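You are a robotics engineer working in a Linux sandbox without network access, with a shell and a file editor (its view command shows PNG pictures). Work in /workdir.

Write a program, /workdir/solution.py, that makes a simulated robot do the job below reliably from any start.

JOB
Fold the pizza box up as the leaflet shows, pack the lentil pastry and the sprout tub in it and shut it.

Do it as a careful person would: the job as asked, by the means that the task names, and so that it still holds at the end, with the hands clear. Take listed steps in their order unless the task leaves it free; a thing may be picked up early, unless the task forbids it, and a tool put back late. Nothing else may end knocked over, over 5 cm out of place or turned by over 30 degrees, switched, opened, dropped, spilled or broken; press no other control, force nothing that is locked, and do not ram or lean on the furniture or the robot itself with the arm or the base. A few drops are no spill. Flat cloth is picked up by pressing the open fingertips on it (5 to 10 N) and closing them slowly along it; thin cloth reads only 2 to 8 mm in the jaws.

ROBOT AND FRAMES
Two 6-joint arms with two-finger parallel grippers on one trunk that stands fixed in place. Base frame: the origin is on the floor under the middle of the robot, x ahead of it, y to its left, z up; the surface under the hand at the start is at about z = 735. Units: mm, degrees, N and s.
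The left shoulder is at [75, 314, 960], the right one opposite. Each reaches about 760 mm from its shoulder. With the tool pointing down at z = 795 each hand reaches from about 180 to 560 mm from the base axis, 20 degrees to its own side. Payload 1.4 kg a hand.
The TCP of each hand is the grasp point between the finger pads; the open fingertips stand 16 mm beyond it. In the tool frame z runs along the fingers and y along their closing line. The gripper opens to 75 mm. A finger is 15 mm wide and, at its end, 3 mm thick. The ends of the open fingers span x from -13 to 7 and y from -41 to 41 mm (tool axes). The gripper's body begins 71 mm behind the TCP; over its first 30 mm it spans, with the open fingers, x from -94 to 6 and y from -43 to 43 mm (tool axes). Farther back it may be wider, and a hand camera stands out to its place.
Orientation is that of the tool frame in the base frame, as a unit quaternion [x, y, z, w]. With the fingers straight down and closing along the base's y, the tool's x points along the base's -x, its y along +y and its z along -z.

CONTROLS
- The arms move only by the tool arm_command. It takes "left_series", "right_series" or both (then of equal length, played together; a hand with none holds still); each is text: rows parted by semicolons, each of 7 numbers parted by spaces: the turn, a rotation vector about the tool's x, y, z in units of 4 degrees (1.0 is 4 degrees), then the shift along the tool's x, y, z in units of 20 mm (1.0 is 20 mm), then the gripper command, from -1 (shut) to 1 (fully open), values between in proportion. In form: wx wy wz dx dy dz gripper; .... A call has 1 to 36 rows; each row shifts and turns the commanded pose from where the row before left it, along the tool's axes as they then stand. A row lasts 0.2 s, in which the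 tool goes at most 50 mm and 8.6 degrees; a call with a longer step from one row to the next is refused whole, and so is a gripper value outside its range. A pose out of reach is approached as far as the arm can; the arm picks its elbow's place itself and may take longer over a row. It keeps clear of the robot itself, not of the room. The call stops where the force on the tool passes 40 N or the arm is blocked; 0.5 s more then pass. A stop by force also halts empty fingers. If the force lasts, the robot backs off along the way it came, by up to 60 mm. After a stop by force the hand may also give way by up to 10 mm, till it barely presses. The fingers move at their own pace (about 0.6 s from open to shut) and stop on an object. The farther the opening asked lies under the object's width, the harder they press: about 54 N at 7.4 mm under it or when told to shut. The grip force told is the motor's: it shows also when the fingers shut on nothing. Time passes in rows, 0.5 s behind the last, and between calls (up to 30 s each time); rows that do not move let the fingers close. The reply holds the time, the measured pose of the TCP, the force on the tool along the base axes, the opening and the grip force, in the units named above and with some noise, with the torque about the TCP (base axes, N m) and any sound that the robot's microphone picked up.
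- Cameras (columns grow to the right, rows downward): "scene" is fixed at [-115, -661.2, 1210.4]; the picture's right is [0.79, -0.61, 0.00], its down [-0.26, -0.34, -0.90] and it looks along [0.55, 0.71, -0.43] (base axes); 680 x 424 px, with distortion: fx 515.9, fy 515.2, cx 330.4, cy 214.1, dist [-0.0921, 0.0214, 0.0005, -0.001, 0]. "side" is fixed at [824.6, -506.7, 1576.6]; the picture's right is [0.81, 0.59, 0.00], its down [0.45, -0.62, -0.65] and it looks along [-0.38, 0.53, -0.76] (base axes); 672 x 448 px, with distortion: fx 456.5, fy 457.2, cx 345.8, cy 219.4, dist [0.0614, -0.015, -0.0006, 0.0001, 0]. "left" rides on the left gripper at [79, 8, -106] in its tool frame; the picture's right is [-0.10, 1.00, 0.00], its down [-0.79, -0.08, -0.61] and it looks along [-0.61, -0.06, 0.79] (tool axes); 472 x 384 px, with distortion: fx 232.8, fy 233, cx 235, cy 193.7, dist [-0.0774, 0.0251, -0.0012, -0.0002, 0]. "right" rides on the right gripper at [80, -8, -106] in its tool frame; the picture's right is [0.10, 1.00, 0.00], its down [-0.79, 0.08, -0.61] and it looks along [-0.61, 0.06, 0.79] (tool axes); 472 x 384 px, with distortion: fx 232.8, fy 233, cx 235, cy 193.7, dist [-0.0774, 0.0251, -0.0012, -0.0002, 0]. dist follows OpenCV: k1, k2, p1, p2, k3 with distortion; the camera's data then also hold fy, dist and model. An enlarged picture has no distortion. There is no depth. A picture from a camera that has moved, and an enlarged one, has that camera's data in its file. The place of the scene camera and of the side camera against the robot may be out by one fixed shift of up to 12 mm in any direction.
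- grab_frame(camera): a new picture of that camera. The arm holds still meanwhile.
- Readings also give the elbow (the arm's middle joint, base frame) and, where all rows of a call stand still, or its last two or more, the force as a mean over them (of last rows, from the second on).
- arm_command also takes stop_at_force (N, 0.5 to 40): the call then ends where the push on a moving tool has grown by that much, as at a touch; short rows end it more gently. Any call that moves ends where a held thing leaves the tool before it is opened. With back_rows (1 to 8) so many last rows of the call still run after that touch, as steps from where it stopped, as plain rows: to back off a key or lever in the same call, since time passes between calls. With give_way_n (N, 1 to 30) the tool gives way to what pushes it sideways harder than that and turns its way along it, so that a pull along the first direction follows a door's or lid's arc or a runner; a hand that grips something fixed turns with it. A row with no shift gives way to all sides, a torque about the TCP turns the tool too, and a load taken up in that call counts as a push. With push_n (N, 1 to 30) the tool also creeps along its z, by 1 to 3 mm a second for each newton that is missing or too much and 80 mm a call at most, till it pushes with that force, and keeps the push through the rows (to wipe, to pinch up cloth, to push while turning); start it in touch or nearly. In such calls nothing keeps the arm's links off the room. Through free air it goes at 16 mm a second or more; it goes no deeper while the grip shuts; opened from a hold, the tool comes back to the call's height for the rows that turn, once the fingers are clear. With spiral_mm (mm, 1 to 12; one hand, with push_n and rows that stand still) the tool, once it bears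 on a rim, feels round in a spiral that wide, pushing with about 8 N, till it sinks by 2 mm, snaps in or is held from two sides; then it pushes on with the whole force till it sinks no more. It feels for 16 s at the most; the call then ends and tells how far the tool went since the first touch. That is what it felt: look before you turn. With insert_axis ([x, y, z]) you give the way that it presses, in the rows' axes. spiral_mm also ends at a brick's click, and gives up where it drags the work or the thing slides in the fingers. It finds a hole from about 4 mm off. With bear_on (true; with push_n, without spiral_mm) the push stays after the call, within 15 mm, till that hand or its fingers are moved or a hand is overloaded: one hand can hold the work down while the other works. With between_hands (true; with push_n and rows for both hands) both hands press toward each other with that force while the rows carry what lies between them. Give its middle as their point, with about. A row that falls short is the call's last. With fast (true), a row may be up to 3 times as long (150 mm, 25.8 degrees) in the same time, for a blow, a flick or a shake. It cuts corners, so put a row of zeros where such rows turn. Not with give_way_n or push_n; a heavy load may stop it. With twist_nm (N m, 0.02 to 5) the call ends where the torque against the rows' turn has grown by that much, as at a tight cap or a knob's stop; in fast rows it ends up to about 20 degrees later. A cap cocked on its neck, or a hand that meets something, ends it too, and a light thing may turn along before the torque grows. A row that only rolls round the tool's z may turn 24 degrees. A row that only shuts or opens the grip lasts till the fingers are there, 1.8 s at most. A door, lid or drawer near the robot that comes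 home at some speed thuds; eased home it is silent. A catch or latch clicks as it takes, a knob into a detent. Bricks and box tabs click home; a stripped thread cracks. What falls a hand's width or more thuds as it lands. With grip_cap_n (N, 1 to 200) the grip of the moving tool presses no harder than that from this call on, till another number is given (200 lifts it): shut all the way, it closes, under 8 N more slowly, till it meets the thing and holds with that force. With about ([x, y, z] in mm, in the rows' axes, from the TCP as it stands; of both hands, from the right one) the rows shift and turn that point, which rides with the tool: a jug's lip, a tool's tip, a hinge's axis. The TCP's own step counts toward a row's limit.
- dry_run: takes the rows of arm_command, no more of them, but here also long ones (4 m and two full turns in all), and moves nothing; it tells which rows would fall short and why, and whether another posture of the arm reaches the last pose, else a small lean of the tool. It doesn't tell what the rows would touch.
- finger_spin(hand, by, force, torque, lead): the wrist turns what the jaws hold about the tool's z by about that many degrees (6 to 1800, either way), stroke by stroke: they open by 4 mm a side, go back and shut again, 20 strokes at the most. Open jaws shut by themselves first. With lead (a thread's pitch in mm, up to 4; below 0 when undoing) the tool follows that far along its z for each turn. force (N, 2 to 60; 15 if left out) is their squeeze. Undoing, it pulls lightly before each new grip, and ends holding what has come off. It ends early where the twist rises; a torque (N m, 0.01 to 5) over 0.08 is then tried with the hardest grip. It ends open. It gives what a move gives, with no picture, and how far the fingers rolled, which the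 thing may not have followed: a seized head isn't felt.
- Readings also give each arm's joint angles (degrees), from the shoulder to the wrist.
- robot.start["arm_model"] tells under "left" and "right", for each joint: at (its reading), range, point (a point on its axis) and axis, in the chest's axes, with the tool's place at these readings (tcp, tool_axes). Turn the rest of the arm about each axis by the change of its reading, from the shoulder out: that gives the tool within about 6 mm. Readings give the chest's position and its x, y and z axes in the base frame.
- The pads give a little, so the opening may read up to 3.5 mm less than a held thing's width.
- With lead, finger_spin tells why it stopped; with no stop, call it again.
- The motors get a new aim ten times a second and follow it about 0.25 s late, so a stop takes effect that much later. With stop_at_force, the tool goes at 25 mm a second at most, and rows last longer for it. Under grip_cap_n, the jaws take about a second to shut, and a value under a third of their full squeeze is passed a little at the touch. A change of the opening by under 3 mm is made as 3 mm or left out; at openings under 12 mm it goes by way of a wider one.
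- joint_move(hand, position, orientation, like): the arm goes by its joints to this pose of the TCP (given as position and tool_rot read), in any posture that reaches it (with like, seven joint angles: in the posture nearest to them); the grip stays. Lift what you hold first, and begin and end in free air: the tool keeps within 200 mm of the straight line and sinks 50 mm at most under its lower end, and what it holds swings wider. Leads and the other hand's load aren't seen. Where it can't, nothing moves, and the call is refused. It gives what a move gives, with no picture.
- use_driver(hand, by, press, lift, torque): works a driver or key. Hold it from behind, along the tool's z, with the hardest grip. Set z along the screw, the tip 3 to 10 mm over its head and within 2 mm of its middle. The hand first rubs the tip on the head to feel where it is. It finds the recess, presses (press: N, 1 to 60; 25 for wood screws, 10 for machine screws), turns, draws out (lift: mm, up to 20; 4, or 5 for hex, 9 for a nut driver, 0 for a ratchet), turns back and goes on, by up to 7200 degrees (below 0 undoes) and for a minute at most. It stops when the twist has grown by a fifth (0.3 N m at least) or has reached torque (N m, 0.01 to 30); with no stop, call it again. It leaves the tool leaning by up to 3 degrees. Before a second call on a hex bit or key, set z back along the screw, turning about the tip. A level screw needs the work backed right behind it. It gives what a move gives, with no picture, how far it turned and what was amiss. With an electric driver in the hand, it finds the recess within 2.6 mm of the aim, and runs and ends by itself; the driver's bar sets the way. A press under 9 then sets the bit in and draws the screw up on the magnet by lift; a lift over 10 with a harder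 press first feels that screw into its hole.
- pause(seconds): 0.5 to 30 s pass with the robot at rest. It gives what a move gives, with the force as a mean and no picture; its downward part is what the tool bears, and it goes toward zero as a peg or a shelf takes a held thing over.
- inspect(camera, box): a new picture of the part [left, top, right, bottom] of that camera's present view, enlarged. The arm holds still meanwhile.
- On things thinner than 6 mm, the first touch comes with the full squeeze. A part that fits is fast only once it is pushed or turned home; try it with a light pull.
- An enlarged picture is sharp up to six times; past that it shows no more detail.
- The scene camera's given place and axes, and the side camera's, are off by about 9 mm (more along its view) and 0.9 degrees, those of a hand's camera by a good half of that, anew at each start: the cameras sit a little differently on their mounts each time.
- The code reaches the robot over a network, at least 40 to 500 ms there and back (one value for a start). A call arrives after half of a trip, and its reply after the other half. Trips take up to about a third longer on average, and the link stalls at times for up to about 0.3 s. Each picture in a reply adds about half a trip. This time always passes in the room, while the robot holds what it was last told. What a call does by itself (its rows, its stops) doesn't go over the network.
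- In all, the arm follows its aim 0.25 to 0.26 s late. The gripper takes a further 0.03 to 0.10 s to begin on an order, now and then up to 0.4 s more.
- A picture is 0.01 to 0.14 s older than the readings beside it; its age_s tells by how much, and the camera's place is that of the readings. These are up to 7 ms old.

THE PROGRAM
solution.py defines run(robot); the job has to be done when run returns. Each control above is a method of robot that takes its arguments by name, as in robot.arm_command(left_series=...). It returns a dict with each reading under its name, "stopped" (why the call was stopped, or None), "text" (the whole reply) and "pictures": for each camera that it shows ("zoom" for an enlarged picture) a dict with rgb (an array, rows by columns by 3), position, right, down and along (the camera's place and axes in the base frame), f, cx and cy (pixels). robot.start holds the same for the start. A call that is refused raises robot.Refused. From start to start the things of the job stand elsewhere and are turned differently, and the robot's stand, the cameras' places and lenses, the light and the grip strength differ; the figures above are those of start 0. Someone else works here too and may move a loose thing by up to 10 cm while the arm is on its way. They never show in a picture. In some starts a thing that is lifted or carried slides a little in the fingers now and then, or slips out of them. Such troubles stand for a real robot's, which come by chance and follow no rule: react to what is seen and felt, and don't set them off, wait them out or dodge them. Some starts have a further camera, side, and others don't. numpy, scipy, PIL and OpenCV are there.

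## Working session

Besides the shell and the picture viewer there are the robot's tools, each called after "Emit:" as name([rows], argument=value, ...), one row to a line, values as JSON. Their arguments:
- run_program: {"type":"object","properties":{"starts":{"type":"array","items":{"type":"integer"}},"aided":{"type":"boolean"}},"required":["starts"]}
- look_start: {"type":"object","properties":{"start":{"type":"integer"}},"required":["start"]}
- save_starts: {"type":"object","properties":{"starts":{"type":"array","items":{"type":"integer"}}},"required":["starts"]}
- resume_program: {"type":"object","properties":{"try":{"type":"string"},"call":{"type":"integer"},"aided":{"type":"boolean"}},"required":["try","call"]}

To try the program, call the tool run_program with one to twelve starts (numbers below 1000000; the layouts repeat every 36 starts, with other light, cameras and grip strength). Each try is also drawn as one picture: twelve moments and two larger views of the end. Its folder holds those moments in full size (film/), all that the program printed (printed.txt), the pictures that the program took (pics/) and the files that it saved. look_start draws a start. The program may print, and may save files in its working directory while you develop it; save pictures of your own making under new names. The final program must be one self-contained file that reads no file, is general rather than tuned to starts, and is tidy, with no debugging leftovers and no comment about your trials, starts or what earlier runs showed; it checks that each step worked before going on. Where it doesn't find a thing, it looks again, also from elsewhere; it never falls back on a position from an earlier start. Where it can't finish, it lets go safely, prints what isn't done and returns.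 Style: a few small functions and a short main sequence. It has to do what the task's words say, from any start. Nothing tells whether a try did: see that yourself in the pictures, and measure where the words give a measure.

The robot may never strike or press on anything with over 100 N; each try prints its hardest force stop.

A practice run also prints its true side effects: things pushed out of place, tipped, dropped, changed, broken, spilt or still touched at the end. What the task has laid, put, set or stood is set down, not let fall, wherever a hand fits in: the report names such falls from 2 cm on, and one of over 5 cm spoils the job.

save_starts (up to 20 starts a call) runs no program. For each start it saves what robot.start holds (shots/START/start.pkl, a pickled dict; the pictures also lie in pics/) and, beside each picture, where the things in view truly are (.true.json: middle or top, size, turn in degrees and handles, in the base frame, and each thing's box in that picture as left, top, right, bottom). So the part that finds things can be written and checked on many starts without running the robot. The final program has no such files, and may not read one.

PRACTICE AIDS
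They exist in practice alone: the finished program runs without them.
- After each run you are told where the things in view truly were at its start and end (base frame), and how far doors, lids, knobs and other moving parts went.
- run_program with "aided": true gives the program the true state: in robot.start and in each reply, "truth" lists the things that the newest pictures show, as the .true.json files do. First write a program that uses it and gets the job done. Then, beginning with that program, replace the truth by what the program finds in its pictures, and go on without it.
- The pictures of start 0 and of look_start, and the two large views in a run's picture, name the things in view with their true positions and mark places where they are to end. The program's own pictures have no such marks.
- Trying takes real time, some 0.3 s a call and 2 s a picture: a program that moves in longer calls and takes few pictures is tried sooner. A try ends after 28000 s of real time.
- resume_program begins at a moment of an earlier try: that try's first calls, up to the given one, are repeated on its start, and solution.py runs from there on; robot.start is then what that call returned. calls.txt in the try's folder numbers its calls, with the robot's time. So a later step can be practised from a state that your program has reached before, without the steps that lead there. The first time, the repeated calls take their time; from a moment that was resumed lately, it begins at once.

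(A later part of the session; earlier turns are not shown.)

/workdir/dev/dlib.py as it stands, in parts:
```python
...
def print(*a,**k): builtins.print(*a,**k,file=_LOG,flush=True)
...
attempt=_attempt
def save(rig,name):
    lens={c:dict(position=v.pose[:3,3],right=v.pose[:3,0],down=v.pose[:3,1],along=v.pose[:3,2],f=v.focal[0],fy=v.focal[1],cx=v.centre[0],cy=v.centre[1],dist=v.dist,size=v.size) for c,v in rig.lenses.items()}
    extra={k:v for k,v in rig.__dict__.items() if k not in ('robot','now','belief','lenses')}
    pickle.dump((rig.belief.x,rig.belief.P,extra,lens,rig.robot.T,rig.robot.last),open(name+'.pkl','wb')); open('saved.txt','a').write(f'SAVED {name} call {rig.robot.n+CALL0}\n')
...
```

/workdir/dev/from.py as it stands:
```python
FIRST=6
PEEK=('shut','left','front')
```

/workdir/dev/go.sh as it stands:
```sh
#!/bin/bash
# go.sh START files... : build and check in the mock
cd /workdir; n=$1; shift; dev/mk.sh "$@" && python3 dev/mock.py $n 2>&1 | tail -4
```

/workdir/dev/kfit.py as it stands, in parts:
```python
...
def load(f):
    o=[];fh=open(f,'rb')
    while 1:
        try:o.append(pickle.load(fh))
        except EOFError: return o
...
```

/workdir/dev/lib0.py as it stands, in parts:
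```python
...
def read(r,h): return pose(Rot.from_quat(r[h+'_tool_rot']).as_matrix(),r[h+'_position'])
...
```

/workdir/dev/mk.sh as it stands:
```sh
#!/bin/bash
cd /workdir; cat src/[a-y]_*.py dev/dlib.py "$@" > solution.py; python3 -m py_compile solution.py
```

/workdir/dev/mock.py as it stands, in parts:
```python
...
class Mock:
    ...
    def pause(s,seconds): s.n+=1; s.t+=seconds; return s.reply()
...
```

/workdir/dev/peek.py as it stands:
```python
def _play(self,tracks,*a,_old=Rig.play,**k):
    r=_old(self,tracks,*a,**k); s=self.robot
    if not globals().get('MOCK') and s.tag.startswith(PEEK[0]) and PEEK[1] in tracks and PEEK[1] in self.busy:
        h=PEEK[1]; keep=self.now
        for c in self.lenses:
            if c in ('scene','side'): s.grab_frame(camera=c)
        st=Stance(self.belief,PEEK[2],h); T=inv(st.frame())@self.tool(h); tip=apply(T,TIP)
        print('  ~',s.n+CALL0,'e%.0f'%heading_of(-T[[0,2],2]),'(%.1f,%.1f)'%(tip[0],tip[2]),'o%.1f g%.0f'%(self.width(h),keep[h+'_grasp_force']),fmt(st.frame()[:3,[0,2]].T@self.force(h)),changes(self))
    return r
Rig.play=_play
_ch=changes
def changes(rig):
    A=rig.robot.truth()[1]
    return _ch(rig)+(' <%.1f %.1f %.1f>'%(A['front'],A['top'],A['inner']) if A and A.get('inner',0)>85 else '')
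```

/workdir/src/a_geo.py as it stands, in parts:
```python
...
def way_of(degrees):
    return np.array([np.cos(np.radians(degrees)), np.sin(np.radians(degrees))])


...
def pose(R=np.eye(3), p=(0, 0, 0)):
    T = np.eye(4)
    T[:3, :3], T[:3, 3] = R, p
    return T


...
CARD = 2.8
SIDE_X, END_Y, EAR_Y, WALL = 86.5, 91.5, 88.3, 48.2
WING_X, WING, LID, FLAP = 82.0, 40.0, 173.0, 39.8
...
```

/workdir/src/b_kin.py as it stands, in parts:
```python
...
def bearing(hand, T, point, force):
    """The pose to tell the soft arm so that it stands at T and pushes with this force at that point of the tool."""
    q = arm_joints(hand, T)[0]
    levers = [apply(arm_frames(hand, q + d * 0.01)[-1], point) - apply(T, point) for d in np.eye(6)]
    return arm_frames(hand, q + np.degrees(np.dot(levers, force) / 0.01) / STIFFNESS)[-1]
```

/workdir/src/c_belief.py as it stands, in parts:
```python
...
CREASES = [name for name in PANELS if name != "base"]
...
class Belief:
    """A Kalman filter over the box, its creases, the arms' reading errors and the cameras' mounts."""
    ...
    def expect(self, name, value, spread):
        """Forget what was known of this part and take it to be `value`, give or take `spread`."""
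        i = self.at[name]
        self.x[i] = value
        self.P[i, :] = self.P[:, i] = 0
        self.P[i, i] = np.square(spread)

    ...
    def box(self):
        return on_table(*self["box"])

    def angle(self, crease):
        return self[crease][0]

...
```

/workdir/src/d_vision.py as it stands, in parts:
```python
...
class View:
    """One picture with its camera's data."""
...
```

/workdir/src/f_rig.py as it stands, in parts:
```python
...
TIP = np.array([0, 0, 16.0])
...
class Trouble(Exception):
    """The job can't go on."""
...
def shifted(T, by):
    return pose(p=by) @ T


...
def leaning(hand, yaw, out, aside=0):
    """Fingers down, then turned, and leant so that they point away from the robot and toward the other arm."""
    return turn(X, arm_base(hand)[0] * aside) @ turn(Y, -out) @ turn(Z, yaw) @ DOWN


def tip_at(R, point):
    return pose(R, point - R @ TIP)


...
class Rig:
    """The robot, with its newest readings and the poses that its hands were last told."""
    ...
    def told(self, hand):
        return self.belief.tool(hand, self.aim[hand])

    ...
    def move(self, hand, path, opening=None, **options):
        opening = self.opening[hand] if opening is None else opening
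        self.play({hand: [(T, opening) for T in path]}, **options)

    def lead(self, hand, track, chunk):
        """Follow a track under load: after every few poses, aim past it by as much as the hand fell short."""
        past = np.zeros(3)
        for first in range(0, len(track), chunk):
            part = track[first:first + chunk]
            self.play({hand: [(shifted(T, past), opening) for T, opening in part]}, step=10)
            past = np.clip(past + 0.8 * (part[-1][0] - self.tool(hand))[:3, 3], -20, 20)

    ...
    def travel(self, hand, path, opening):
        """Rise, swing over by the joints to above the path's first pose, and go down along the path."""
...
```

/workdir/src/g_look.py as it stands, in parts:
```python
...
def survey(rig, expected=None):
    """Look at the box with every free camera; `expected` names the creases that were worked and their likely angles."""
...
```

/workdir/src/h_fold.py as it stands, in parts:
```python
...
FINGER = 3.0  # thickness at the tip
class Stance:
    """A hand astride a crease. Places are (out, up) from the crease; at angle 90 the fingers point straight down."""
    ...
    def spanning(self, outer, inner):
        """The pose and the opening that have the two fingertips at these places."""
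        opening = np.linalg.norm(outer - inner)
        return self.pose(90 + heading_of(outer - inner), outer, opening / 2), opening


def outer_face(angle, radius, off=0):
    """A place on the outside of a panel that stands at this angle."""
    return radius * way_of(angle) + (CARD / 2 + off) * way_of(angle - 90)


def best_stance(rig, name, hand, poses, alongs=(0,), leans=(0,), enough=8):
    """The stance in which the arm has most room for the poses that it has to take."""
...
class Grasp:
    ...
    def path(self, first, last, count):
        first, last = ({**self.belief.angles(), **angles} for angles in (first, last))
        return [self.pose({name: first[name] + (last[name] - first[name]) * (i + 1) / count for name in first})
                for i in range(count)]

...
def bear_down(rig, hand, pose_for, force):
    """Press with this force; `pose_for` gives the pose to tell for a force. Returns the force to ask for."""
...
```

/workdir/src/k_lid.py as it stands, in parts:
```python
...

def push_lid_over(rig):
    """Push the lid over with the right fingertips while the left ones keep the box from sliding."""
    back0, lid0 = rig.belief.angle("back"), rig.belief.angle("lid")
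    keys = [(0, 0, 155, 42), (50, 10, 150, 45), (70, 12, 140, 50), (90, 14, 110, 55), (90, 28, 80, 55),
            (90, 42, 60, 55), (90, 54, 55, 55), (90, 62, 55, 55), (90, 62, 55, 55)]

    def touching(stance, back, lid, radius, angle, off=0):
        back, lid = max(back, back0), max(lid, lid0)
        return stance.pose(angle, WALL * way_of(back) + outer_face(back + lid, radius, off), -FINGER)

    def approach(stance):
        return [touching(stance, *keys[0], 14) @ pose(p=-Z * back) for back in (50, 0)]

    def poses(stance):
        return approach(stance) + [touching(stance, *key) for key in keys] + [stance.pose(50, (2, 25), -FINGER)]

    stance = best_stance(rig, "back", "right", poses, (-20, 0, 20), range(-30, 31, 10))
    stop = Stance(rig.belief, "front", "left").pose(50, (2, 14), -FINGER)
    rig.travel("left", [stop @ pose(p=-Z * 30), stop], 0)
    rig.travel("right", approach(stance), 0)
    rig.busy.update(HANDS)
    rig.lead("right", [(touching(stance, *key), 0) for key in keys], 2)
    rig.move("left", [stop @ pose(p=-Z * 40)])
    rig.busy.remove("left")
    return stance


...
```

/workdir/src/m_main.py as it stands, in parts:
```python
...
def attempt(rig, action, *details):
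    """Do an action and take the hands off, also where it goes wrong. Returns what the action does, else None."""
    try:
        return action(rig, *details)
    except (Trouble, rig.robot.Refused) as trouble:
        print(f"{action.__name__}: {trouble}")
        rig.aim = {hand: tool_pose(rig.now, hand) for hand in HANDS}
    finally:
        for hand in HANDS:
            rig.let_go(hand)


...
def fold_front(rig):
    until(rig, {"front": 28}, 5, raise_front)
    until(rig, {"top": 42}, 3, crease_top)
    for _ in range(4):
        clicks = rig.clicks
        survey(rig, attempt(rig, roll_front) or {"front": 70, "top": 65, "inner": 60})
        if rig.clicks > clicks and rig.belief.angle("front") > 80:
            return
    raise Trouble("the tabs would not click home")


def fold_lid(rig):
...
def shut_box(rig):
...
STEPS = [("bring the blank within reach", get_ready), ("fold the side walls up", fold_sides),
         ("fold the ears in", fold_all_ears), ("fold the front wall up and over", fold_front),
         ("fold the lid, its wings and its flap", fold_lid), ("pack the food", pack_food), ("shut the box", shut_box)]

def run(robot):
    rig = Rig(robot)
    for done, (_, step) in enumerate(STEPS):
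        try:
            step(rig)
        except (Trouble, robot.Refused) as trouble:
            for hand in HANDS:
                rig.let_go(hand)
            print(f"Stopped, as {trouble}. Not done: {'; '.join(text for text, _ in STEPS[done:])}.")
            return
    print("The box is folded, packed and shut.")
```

```bash
cd /workdir; python3 - <<'E'
import re
s=open('src/k_lid.py').read()
a=s.index('def push_lid_over'); 
new='''def behind(stance, out, up):
    return stance.pose(50, (out, up), -FINGER)


def push_lid_over(rig):
    """Push the lid over with the right fingertips while the left ones keep the box from sliding."""
    back0, lid0 = rig.belief.angle("back"), rig.belief.angle("lid")
    keys = [(0, 0, 155, 42), (50, 10, 150, 45), (70, 12, 140, 50), (90, 14, 110, 55), (90, 28, 80, 55),
            (90, 42, 60, 55), (90, 54, 55, 55), (90, 62, 55, 55), (90, 62, 55, 55)]
    keys = [(max(back, back0), max(lid, lid0), *more) for back, lid, *more in keys]
    keys = [key for key in keys[:-4] if key[1] < 35] + keys[-4:]

    def touching(stance, back, lid, radius, angle, off=0):
        return stance.pose(angle, WALL * way_of(back) + outer_face(back + lid, radius, off), -FINGER)

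    def approach(stance):
        return [touching(stance, back0, lid0, *keys[0][2:], 14) @ pose(p=-Z * back) for back in (50, 0)]

    def poses(stance):
        return approach(stance) + [touching(stance, *key) for key in keys] + [behind(stance, 2, 25)]

    stance = best_stance(rig, "back", "right", poses, (-20, 0, 20), range(-30, 31, 10))
    stop = behind(Stance(rig.belief, "front", "left"), 2, 14)
    rig.travel("left", [stop @ pose(p=-Z * 30), stop], 0)
    rig.busy.add("left")
    rig.travel("right", approach(stance), 0)
    rig.busy.add("right")
    rig.lead("right", [(touching(stance, *key), 0) for key in keys], 2)
    rig.move("left", [stop @ pose(p=-Z * 40)])
    rig.busy.remove("left")
    survey(rig, {"back": 90, "lid": 59})
    return stance


def lid_slope(rig):
    return 180 - rig.belief.angle("back") - rig.belief.angle("lid")


def shut(rig):
    """Lower the lid under one left finger, push the flap in behind the front wall with the other, and press home."""
    if lid_slope(rig) > 30:
        back = push_lid_over(rig)
    else:
        back = best_stance(rig, "back", "right", lambda s: [behind(s, 2, 25)], (-20, 0, 20), range(-30, 31, 10))
        rig.travel("right", [behind(back, 40, 75)], 0)
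        rig.busy.add("right")
    front, highest = Stance(rig.belief, "front", "left"), max(lid_slope(rig), 11)

    def on_lid(slope, ahead, depth=-CARD / 2):
        return (-2 * END_Y, WALL) + (LID + ahead) * way_of(slope) + depth * way_of(slope - 90)

    def jaws(slope, ahead, depth, inner):
        return front.spanning(on_lid(min(slope, highest), ahead, depth), on_lid(min(slope, highest), inner))

    lowering = [front.pose(85, on_lid(slope, -25), -33) for slope in np.linspace(highest + 8, min(17, highest), 4)]
    rig.travel("left", lowering[:1], 66)
    rig.busy.add("left")
    rig.move("left", lowering[1:], step=10)
    rig.move("right", [shifted(rig.told("right"), Z * 15), behind(back, 25, 75), behind(back, 22, 30)], step=15)
    rig.lead("right", [(behind(back, out, 30), 0) for out in (8, 2.5, 1.5)], 1)
    tucking = [(17, 25, 20, -25), (17, 14, 25, -25), (17, 5, 27, -30), (17, -4, 27, -38), (17, -12, 27, -45),
               (17, -14, 27, -47), (14, -14, 27, -47), (11, -12, 26, -47), (9, -8, 21, -47), (7, -5, 16, -46),
               (5, -1, 10, -45), (3, 6, 0, -43), (0, 10, -12, -43), (-1, 10, -12, -43)]
    rig.lead("left", [jaws(*key) for key in tucking], 1)
    rig.robot.pause(seconds=5)
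    rig.move("right", [behind(back, 30, 40)])
    return {"back": 88, "lid": 92, "flap": 88}
'''
open('src/k_lid.py','w').write(s[:a]+new)
E
dev/go.sh 13 dev/aid.py dev/state.py dev/from.py dev/peek.py
```

```text
mock ok 50 calls 72 s {}
```

Emit:
resume_program(try="068_start13", call=1010, aided=true)

```text
start 13: the program ran to its end; ended at 1837 s after 84 calls; force stops 0; side effects: none; picture: runs/070_start13/film.png
truly, at the start (base frame, mm): pizza box middle [473.0, -244.0, 736.0], turned 174.0 degrees; lentil pastry middle [352.0, 35.0, 749.0], turned -63.0 degrees; pizza box inside top [473.0, -246.0, 738.0], turned 174.0 degrees; sprout tub middle [543.0, 70.0, 752.0], turned -60.0 degrees; pizza box right side middle [363.0, -233.0, 736.0], turned to 0.0 degrees (shut 90.0, open 0.0); pizza box right back ear middle [351.0, -347.0, 736.0], turned to 0.0 degrees (shut 90.0, open 0.0); pizza box back wall middle [461.0, -359.0, 736.0], turned to -0.0 degrees (shut 90.0, open 0.0); pizza box right front ear middle [375.0, -116.0, 736.0], turned to -0.0 degrees (shut 90.0, open 0.0); pizza box right lid wing middle [349.0, -462.0, 736.0], turned to 0.0 degrees (shut 90.0, open 0.0); pizza box front wall middle [485.0, -129.0, 736.0], turned to -0.0 degrees (shut 90.0, open 0.0); pizza box lid middle [450.0, -469.0, 736.0], turned to 0.0 degrees (shut 90.0, open 0.0); pizza box left side middle [583.0, -256.0, 736.0], turned to 0.0 degrees (shut 90.0, open 0.0); pizza box left back ear middle [571.0, -370.0, 736.0], turned to 0.0 degrees (shut 90.0, open 0.0); pizza box wall top middle [488.0, -102.0, 736.0], turned to -0.0 degrees (shut 90.0, open 0.0); pizza box inner wall middle [491.0, -75.0, 736.0], turned to 0.0 degrees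 (shut 90.0, open 0.0); pizza box left lid wing middle [549.0, -483.0, 736.0], turned to 0.0 degrees (shut 90.0, open 0.0)
truly, at the end (base frame, mm): pizza box middle [375.0, -54.0, 736.0], turned 180.0 degrees; lentil pastry middle [338.0, -55.0, 752.0], turned -90.0 degrees; pizza box inside top [375.0, -56.0, 738.0], turned 180.0 degrees; sprout tub middle [406.0, -35.0, 755.0], turned -69.0 degrees; pizza box wall top middle [376.0, 34.0, 785.0], turned to 82.0 degrees (shut 90.0, open 0.0); pizza box back wall middle [375.0, -147.0, 761.0], turned to 87.4 degrees (shut 90.0, open 0.0); pizza box front wall middle [376.0, 38.0, 761.0], turned to 89.5 degrees (shut 90.0, open 0.0); pizza box right back ear middle [315.0, -142.0, 761.0], turned to 89.7 degrees (shut 90.0, open 0.0); pizza box inner wall middle [376.0, 30.0, 762.0], turned to 97.1 degrees (shut 90.0, open 0.0); pizza box lid flap middle [376.0, 26.0, 762.0], turned to 86.3 degrees (shut 90.0, open 0.0); pizza box left back ear middle [435.0, -143.0, 761.0], turned to 89.5 degrees (shut 90.0, open 0.0); pizza box lid middle [375.0, -61.0, 783.0], turned to 93.4 degrees (shut 90.0, open 0.0); pizza box right lid wing middle [293.0, -58.0, 764.0], turned to 90.2 degrees (shut 90.0, open 0.0); pizza box right side middle [289.0, -54.0, 761.0], turned to 89.3 degrees (shut 90.0, open 0.0); pizza box left lid wing middle [457.0, -59.0, 764.0], turned to 90.8 degrees (shut 90.0, open 0.0); pizza box left side middle [462.0, -55.0, 761.0], turned to 89.5 degrees (shut 90.0, open 0.0)
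truly, parts that move: pizza box right side turns from 90 (shut) to 0 (open) degrees: 0 at the start, 0 to 89.3 on the way, 89.3 at the end; pizza box right back ear turns from 90 (shut) to 0 (open) degrees: 0 at the start, 0 to 90.7 on the way, 89.7 at the end; pizza box back wall turns from 90 (shut) to 0 (open) degrees: -0 at the start, -0 to 90.5 on the way, 87.4 at the end; pizza box right front ear turns from 90 (shut) to 0 (open) degrees: -0 at the start, -0 to -0 on the way, -0 at the end; pizza box right lid wing turns from 90 (shut) to 0 (open) degrees: 0 at the start, 0 to 90.2 on the way, 90.2 at the end; pizza box front wall turns from 90 (shut) to 0 (open) degrees: -0 at the start, -0 to 89.5 on the way, 89.5 at the end; pizza box lid turns from 90 (shut) to 0 (open) degrees: 0 at the start, 0 to 93.4 on the way, 93.4 at the end; pizza box left side turns from 90 (shut) to 0 (open) degrees: 0 at the start, 0 to 89.5 on the way, 89.5 at the end
```

```bash
cd /workdir; head -45 runs/070_start13/log.txt | cut -c1-170
```

```text
  ~ 1024 e50 (31.0,41.0) o0.0 g43 [-1,-2] back:90 lid:58 <89.5 81.9 97.1>
shut  <89.5 81.9 97.1>
  ~ 1034 e85 (-8.2,90.9) o66.0 g0 [-2,0] lid:70 <89.5 82.0 97.1>
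  ~ 1041 e84 (-12.6,90.8) o54.0 g0 [2,1] [375,-52,0] <89.5 82.0 97.1>
  ~ 1044 e74 (-19.3,84.9) o47.1 g0 [-2,-0]  <89.5 82.0 97.1>
  ~ 1047 e69 (-24.0,83.1) o44.1 g0 [-0,0] back:86 lid:77 flap:70 <89.5 82.0 97.1>
  ~ 1050 e68 (-30.5,79.7) o44.2 g1 [3,2] flap:82 <89.5 82.0 97.1>
  ~ 1053 e68 (-38.3,76.8) o43.3 g1 [3,1] flap:100 <89.5 82.0 97.1>
  ~ 1056 e68 (-40.6,76.5) o43.4 g1 [6,1] flap:104 <89.5 82.0 97.1>
  ~ 1059 e66 (-40.5,69.0) o43.4 g1 [3,3] lid:80 <89.5 82.0 97.1>
  ~ 1062 e65 (-39.7,63.1) o43.4 g2 [2,1]  <89.5 82.0 97.1>
  ~ 1065 e70 (-39.0,63.9) o43.6 g2 [4,3]  <89.5 82.0 97.1>
  ~ 1068 e75 (-37.2,60.8) o43.6 g3 [6,1] lid:84 flap:98 <89.5 82.0 97.1>
  ~ 1071 e81 (-36.4,57.7) o46.5 g0 [4,0] flap:91 <89.4 82.0 97.1>
  ~ 1074 e91 (-33.7,56.9) o49.7 g0 [5,2] lid:88 <89.4 82.0 97.1>
  ~ 1077 e100 (-29.5,54.5) o53.6 g1 [3,-0] lid:91 <89.5 82.0 97.1>
  ~ 1080 e100 (-26.8,50.1) o53.6 g0 [-4,1] flap:87 <89.5 82.0 97.1>
  ~ 1085 e100 (-28.9,109.7) o53.6 g0 [1,-0] lid:93 <89.5 82.0 97.1>
shut  <89.5 82.0 97.1>
DONE 84 calls t 1835.2 real 57
```

```bash
cd /workdir; cat >> src/j_tray.py <<'E'


def seat_tabs(rig):
    """Press the top of the front wall flat, so that the tabs stand deep in their slots."""
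    T = rig.belief.box() @ tip_at(leaning("left", -90, 0), (0, END_Y - 4.5, WALL + CARD))
    rig.travel("left", [shifted(T, Z * 30), shifted(T, Z * 6)], 0)
    rig.busy.add("left")
    bear_down(rig, "left", lambda asked: bearing("left", T, TIP, -Z * asked), 25)
    rig.robot.pause(seconds=2)
    return {"front": 90, "top": 88, "inner": 91}
E
cat > dev/from.py <<'E'
FIRST=6
PEEK=('s','left','front')
def _t(rig):
    survey(rig,attempt(rig,seat_tabs)); shut_box(rig)
STEPS[6]=('x',_t)
E
dev/go.sh 13 dev/aid.py dev/state.py dev/from.py dev/peek.py
```

```text
mock ok 64 calls 95 s {}
```

Emit:
resume_program(try="068_start13", call=1010, aided=true)

```text
start 13: the program ran to its end; ended at 1872 s after 113 calls; force stops 0; side effects: none; picture: runs/071_start13/film.png
truly, at the start (base frame, mm): pizza box middle [473.0, -244.0, 736.0], turned 174.0 degrees; lentil pastry middle [352.0, 35.0, 749.0], turned -63.0 degrees; pizza box inside top [473.0, -246.0, 738.0], turned 174.0 degrees; sprout tub middle [543.0, 70.0, 752.0], turned -60.0 degrees; pizza box right side middle [363.0, -233.0, 736.0], turned to 0.0 degrees (shut 90.0, open 0.0); pizza box right back ear middle [351.0, -347.0, 736.0], turned to 0.0 degrees (shut 90.0, open 0.0); pizza box back wall middle [461.0, -359.0, 736.0], turned to -0.0 degrees (shut 90.0, open 0.0); pizza box right front ear middle [375.0, -116.0, 736.0], turned to -0.0 degrees (shut 90.0, open 0.0); pizza box right lid wing middle [349.0, -462.0, 736.0], turned to 0.0 degrees (shut 90.0, open 0.0); pizza box front wall middle [485.0, -129.0, 736.0], turned to -0.0 degrees (shut 90.0, open 0.0); pizza box lid middle [450.0, -469.0, 736.0], turned to 0.0 degrees (shut 90.0, open 0.0); pizza box left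 side middle [583.0, -256.0, 736.0], turned to 0.0 degrees (shut 90.0, open 0.0); pizza box left back ear middle [571.0, -370.0, 736.0], turned to 0.0 degrees (shut 90.0, open 0.0); pizza box wall top middle [488.0, -102.0, 736.0], turned to -0.0 degrees (shut 90.0, open 0.0); pizza box inner wall middle [491.0, -75.0, 736.0], turned to 0.0 degrees (shut 90.0, open 0.0); pizza box left lid wing middle [549.0, -483.0, 736.0], turned to 0.0 degrees (shut 90.0, open 0.0)
truly, at the end (base frame, mm): pizza box middle [375.0, -54.0, 736.0], turned -180.0 degrees; lentil pastry middle [338.0, -55.0, 752.0], turned -90.0 degrees; pizza box inside top [375.0, -56.0, 738.0], turned -180.0 degrees; sprout tub middle [406.0, -35.0, 755.0], turned -68.0 degrees; pizza box wall top middle [375.0, 34.0, 785.0], turned to 89.5 degrees (shut 90.0, open 0.0); pizza box front wall middle [375.0, 38.0, 761.0], turned to 89.4 degrees (shut 90.0, open 0.0); pizza box back wall middle [375.0, -147.0, 761.0], turned to 87.4 degrees (shut 90.0, open 0.0); pizza box inner wall middle [375.0, 31.0, 761.0], turned to 89.7 degrees (shut 90.0, open 0.0); pizza box right back ear middle [315.0, -143.0, 761.0], turned to 89.5 degrees (shut 90.0, open 0.0); pizza box lid flap middle [375.0, 26.0, 763.0], turned to 86.4 degrees (shut 90.0, open 0.0); pizza box left back ear middle [435.0, -142.0, 761.0], turned to 89.4 degrees (shut 90.0, open 0.0); pizza box lid middle [375.0, -61.0, 783.0], turned to 93.3 degrees (shut 90.0, open 0.0); pizza box right lid wing middle [293.0, -58.0, 765.0], turned to 90.2 degrees (shut 90.0, open 0.0); pizza box right side middle [288.0, -54.0, 761.0], turned to 89.3 degrees (shut 90.0, open 0.0); pizza box left lid wing middle [457.0, -58.0, 765.0], turned to 90.8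 degrees (shut 90.0, open 0.0); pizza box left side middle [462.0, -54.0, 761.0], turned to 89.5 degrees (shut 90.0, open 0.0)
truly, parts that move: pizza box right side turns from 90 (shut) to 0 (open) degrees: 0 at the start, 0 to 89.3 on the way, 89.3 at the end; pizza box right back ear turns from 90 (shut) to 0 (open) degrees: 0 at the start, 0 to 90.1 on the way, 89.5 at the end; pizza box back wall turns from 90 (shut) to 0 (open) degrees: -0 at the start, -0 to 90.5 on the way, 87.4 at the end; pizza box right front ear turns from 90 (shut) to 0 (open) degrees: -0 at the start, -0 to -0 on the way, -0 at the end; pizza box right lid wing turns from 90 (shut) to 0 (open) degrees: 0 at the start, 0 to 90.2 on the way, 90.2 at the end; pizza box front wall turns from 90 (shut) to 0 (open) degrees: -0 at the start, -0 to 89.5 on the way, 89.4 at the end; pizza box lid turns from 90 (shut) to 0 (open) degrees: 0 at the start, 0 to 93.3 on the way, 93.3 at the end; pizza box left side turns from 90 (shut) to 0 (open) degrees: 0 at the start, 0 to 89.5 on the way, 89.5 at the end
```

```bash
cd /workdir; head -45 runs/071_start13/log.txt | cut -c1-170
```

```text
  ~ 1017 e90 (-4.9,45.5) o0.0 g42 [3,13]  <89.5 83.3 95.8>
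  ~ 1020 e90 (-4.7,43.7) o0.0 g42 [-2,22] top:89 inner:90 <89.4 89.4 89.7>
  ~ 1023 e90 (-4.5,43.4) o0.0 g42 [-1,23]  <89.4 89.5 89.7>
  ~ 1027 e90 (-3.5,99.0) o0.0 g41 [0,-1]  <89.4 89.5 89.6>
seat_tabs  <89.4 89.5 89.6>
  ~ 1051 e50 (29.4,40.2) o0.0 g46 [-1,-2] back:90 lid:60 <89.4 89.5 89.6>
shut  <89.4 89.5 89.6>
  ~ 1063 e85 (-9.4,91.7) o66.0 g0 [-1,2] lid:70 <89.4 89.5 89.6>
  ~ 1070 e84 (-13.2,90.2) o54.0 g0 [-1,1]  <89.4 89.5 89.6>
  ~ 1073 e73 (-18.6,84.6) o47.1 g0 [-2,-1]  <89.4 89.5 89.6>
  ~ 1076 e69 (-23.5,81.9) o44.1 g0 [-1,-0] lid:75 flap:71 <89.4 89.5 89.6>
  ~ 1079 e68 (-29.8,81.0) o44.1 g1 [3,1] back:87 flap:82 <89.4 89.5 89.6>
  ~ 1082 e68 (-39.1,76.8) o43.3 g1 [5,2] lid:78 flap:101 <89.4 89.5 89.6>
  ~ 1085 e69 (-41.3,76.8) o43.3 g1 [4,1] flap:105 <89.4 89.5 89.6>
  ~ 1088 e66 (-40.2,69.5) o43.3 g1 [2,2]  <89.4 89.5 89.7>
  ~ 1091 e65 (-39.0,63.6) o43.4 g2 [4,3] lid:82 <89.4 89.5 89.7>
  ~ 1094 e70 (-38.2,62.5) o43.4 g2 [6,1] flap:102 <89.4 89.5 89.7>
  ~ 1097 e75 (-36.7,59.9) o43.6 g2 [5,2] lid:84 flap:97 <89.4 89.5 89.7>
  ~ 1100 e81 (-36.5,58.1) o46.5 g0 [3,1] flap:91 <89.4 89.5 89.7>
  ~ 1103 e91 (-33.3,57.7) o49.7 g0 [3,1] lid:88 <89.4 89.5 89.7>
  ~ 1106 e101 (-29.5,53.9) o53.6 g0 [6,1] lid:92 flap:88 <89.4 89.5 89.7>
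  ~ 1109 e100 (-26.1,50.8) o53.6 g0 [-5,-0]  <89.4 89.5 89.7>
  ~ 1114 e100 (-29.1,108.5) o53.6 g0 [1,-2]  <89.4 89.5 89.7>
shut  <89.4 89.5 89.7>
DONE 113 calls t 1870.7 real 74
```

```bash
cd /workdir; python3 - <<'E'
s=open('src/m_main.py').read()
s=s.replace('''    """Do an action and take the hands off, also where it goes wrong. Returns what the action does, else None."""
    try:
        return action(rig, *details)
''','''    """Do an action and take the hands off, also where it goes wrong. Returns the creases it worked, or None."""
    try:
        return action(rig, *details) or {}
''')
s=s.replace('''    for _ in range(4):
        clicks = rig.clicks
        survey(rig, attempt(rig, roll_front) or {"front": 70, "top": 65, "inner": 60})
        if rig.clicks > clicks and rig.belief.angle("front") > 80:
            return
    raise Trouble("the tabs would not click home")
''','''    for _ in range(4):
        survey(rig, attempt(rig, roll_front) or {"front": 70, "top": 65, "inner": 60})
        if rig.clicks and rig.belief.angle("front") > 80:
            break
    else:
        raise Trouble("the tabs would not click home")
    survey(rig, attempt(rig, seat_tabs))
''')
a=s.index('def run(robot)')
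s=s[:a]+'''def run(robot):
    rig = Rig(robot)
    for done, (_, step) in enumerate(STEPS):
        if all(attempt(rig, step) is None for _ in range(2)):
            print("Stopped. Not done: " + "; ".join(text for text, _ in STEPS[done:]) + ".")
            return
    print("The box is folded, packed and shut.")
'''
open('src/m_main.py','w').write(s)
E
cat dev/lib1.py dev/mont.py; python3 - <<'E'
import pickle,glob
def recs(run):
    f=open(glob.glob(f'/workdir/runs/{run}*')[0]+'/data.pkl','rb'); out=[]
    while True:
        try: out.append(pickle.load(f))
        except EOFError: return out
for r in ('068_start7','068_start13','068_start14','068_start27','068_start31','068_start9'):
    R=recs(r); print(r,len(R),sum(x['kind']=='survey' for x in R))
print([(i,x['kind'][0],x['tag'],len(x['views'])) for i,x in enumerate(recs('068_start7'))])
E
ls runs/068_start7/pics | head -12; du -sh runs; df -h . | tail -1; nproc
```

```text
import pickle,re,numpy as np,glob
exec(''.join(open(f).read() for f in sorted(glob.glob('/workdir/src/[a-y]_*.py'))))
np.set_printoptions(precision=1,suppress=True,linewidth=200)
class R0(Rig):
    def __init__(s,box=(372,-60,0)): s.belief=Belief(); s.belief.expect('box',box,1)
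def u(a): return np.array([np.cos(np.radians(a)),np.sin(np.radians(a))])
import sys
from PIL import Image
# usage: mont.py cols scale files...
cols=int(sys.argv[1]); sc=float(sys.argv[2]); fs=sys.argv[3:]
ims=[Image.open(f).convert('RGB') for f in fs]
ims=[i.resize((int(i.width*sc),int(i.height*sc)),Image.LANCZOS) for i in ims]
w=max(i.width for i in ims); h=max(i.height for i in ims)
W=Image.new('RGB',(w*cols,h*((len(ims)+cols-1)//cols)))
for k,i in enumerate(ims): W.paste(i,(w*(k%cols),h*(k//cols)))
W.save('/workdir/dev/m.png'); print(W.size)
068_start7 58 39
068_start13 74 53
068_start14 49 39
068_start27 52 37
068_start31 71 52
068_start9 57 38
[(0, 'c', '', 6), (1, 'c', '', 6), (2, 's', '', 4), (3, 'f', '-', 1), (4, 'f', '-', 1), (5, 'f', '-', 1), (6, 'f', 'move_food pastry', 1), (7, 'f', 'move_food pastry', 1), (8, 'f', 'move_food pastry', 1), (9, 'f', 'move_food ut tub', 1), (10, 'f', 'move_food ut tub', 1), (11, 's', 'drag', 4), (12, 's', 'drag', 4), (13, 'c', '-', 6), (14, 'c', '-', 6), (15, 's', '-', 4), (16, 's', 'raise_wall -1', 4), (17, 's', 'raise_wall -1', 4), (18, 's', 'raise_wall -1', 4), (19, 's', 'raise_wall -1', 4), (20, 's', 'drag', 4), (21, 's', 'raise_wall -1', 4), (22, 's', 'raise_wall -1', 4), (23, 's', 'drag', 4), (24, 's', 'raise_wall 1', 4), (25, 's', 'raise_wall 1', 4), (26, 's', 'raise_wall 1', 4), (27, 's', 'raise_wall 1', 4), (28, 's', 'raise_wall 1', 4), (29, 's', 'raise_wall 1', 4), (30, 's', 'raise_wall 1', 4), (31, 's', 'fold_ears -1', 4), (32, 's', 'fold_ears 1', 4), (33, 's', 'raise_front', 4), (34, 's', 'raise_front', 4), (35, 's', 'crease_top', 4), (36, 's', 'roll_front', 4), (37, 's', 'roll_front', 4), (38, 's', 'raise_lid', 4), (39, 's', 'fold_wing -1', 3), (40, 's', 'fold_wing -1', 4), (41, 's', 'fold_wing 1', 3), (42, 's', 'fold_wing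 1', 4), (43, 's', 'fold_flap', 3), (44, 's', 'fold_flap', 4), (45, 's', '-', 4), (46, 'f', '-', 1), (47, 'f', 'move_food pastry', 1), (48, 's', 'move_food pastry', 4), (49, 'f', '-', 1), (50, 's', '-', 4), (51, 'f', '-', 1), (52, 'f', '-', 1), (53, 'f', 'move_food ut tub', 1), (54, 's', 'move_food ut tub', 4), (55, 'f', '-', 1), (56, 's', 'shut', 3), (57, 's', 'shut', 4)]
000_left.json
000_left.png
000_right.json
000_right.png
000_scene.json
000_scene.png
000_side.json
000_side.png
005_zoom.json
005_zoom.png
006_left.json
006_left.png
1.6G	runs
/dev/vda        252G  3.2G   78G   4% /
2
```

```bash
cd /workdir/dev; cat > lib2.py <<'E'
import pickle,re,json,glob,os,numpy as np
from PIL import Image
exec(''.join(open(f).read() for f in sorted(glob.glob('/workdir/src/[a-y]_*.py'))))
np.set_printoptions(precision=1,suppress=True,linewidth=200)
SHORT={k:''.join(w[0] for w in k.split()).upper() if ' ' in k else k for k in CREASES}
def rundir(run): return glob.glob(f'/workdir/runs/{run}*')[0]
def recs(run):
    f=open(rundir(run)+'/data.pkl','rb'); out=[]
    while True:
        try: out.append(pickle.load(f)); out[-1]['run']=run
        except (EOFError,pickle.UnpicklingError): return out
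_P={}
def pics(run):
    if run not in _P: _P[run]=sorted((f for f in glob.glob(rundir(run)+'/pics/*.png') if not os.path.basename(f).startswith('000_')),key=lambda f:int(os.path.basename(f).split('_')[0]))
    return _P[run]
def load(f):
    d=json.load(open(f[:-4]+'.json')); d['rgb']=np.array(Image.open(f).convert('RGB')); return d
def views(r):
    out=[]
    for name,k,tools in r['views']:
        f=pics(r['run'])[k-1]; v=View(name,load(f)); v.tools=tools; v.file=f; out.append(v)
    return out
def belief(r):
    b=Belief(); b.x=r['x'].copy(); b.P=r['P'].astype(float); return b
def truthed(r):
    b=belief(r); b.expect('box',r['truth'][0],[.5,.5,.4])
    for k,v in r['truth'][1].items(): b.expect(k,v,.5)
    return b
def sheet(ims,cols,w,out='m.png'):
    ims=[Image.fromarray(np.uint8(np.clip(i,0,255))) for i in ims]
    ims=[i.resize((int(i.width*min(w/i.width,w*.8/i.height)),int(i.height*min(w/i.width,w*.8/i.height))),Image.LANCZOS) for i in ims]
    rows=[ims[k:k+cols] for k in range(0,len(ims),cols)]; H=[max(i.height for i in r) for r in rows]
    W=Image.new('RGB',(w*cols,sum(H)))
    for j,r in enumerate(rows):
        for k,i in enumerate(r): W.paste(i,(w*k,sum(H[:j])))
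    W.save('/workdir/dev/'+out)
E
cat ../runs/068_start7/pics/005_zoom.json | head -c 600; python3 - <<'E'
from lib2 import *
R=recs('068_start7')
ims=[]
for i in (24,33,40):
    V=views(R[i]); print([(v.name,v.size,v.focal[0]) for v in V]); ims+=[v.rgb for v in V]
sheet(ims,4,480)
E
```

```text
{"position": [328.9, 7.0, 980.2], "right": [0.5461, 0.8365, -0.044], "down": [0.5608, -0.326, 0.7611], "along": [0.6224, -0.4403, -0.6472], "f": 485.2, "cx": 235.8, "cy": 236.9, "age_s": 0.038}[('scene', array([680, 423]), np.float64(939.5)), ('right', array([472, 383]), np.float64(286.5)), ('left', array([472, 383]), np.float64(419.2)), ('side', array([672, 448]), np.float64(1431.5))]
[('scene', array([680, 423]), np.float64(847.2)), ('right', array([472, 383]), np.float64(275.7)), ('left', array([472, 383]), np.float64(419.2)), ('side', array([672, 448]), np.float64(1346.0))]
[('scene', array([680, 423]), np.float64(1662.4)), ('right', array([472, 383]), np.float64(482.6)), ('left', array([472, 383]), np.float64(395.2)), ('side', array([672, 448]), np.float64(2243.7))]
```

View /workdir/dev/m.png

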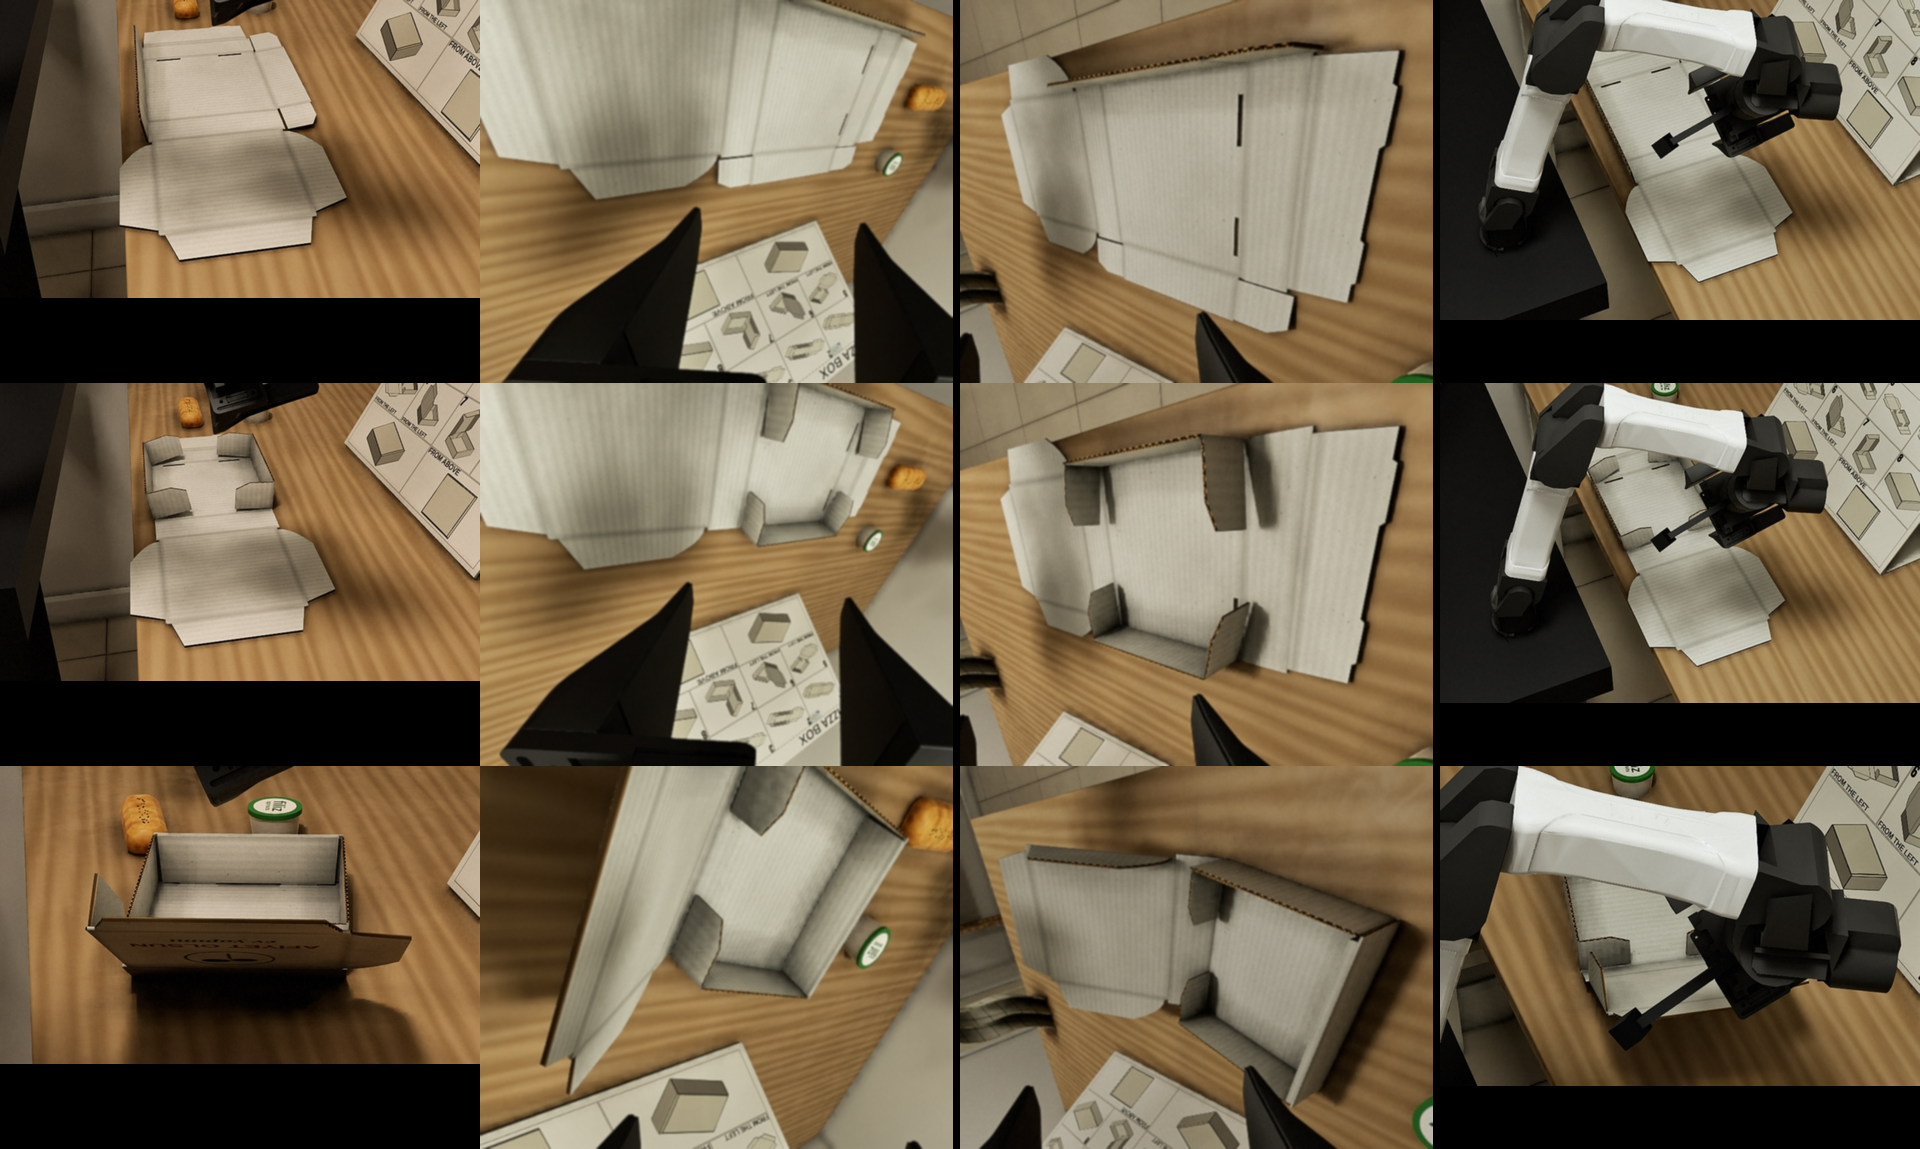

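```bash
cd /workdir/dev; python3 - <<'E'
from lib2 import *
R=recs('068_start7')
ims=[]
for i in (35,45,56,57):
    V={v.name:v for v in views(R[i])}; ims+=[V[c].rgb if c in V else np.zeros((9,9,3)) for c in ('scene','left','right')]
sheet(ims,3,560)
E
```

```text
(no output)
```

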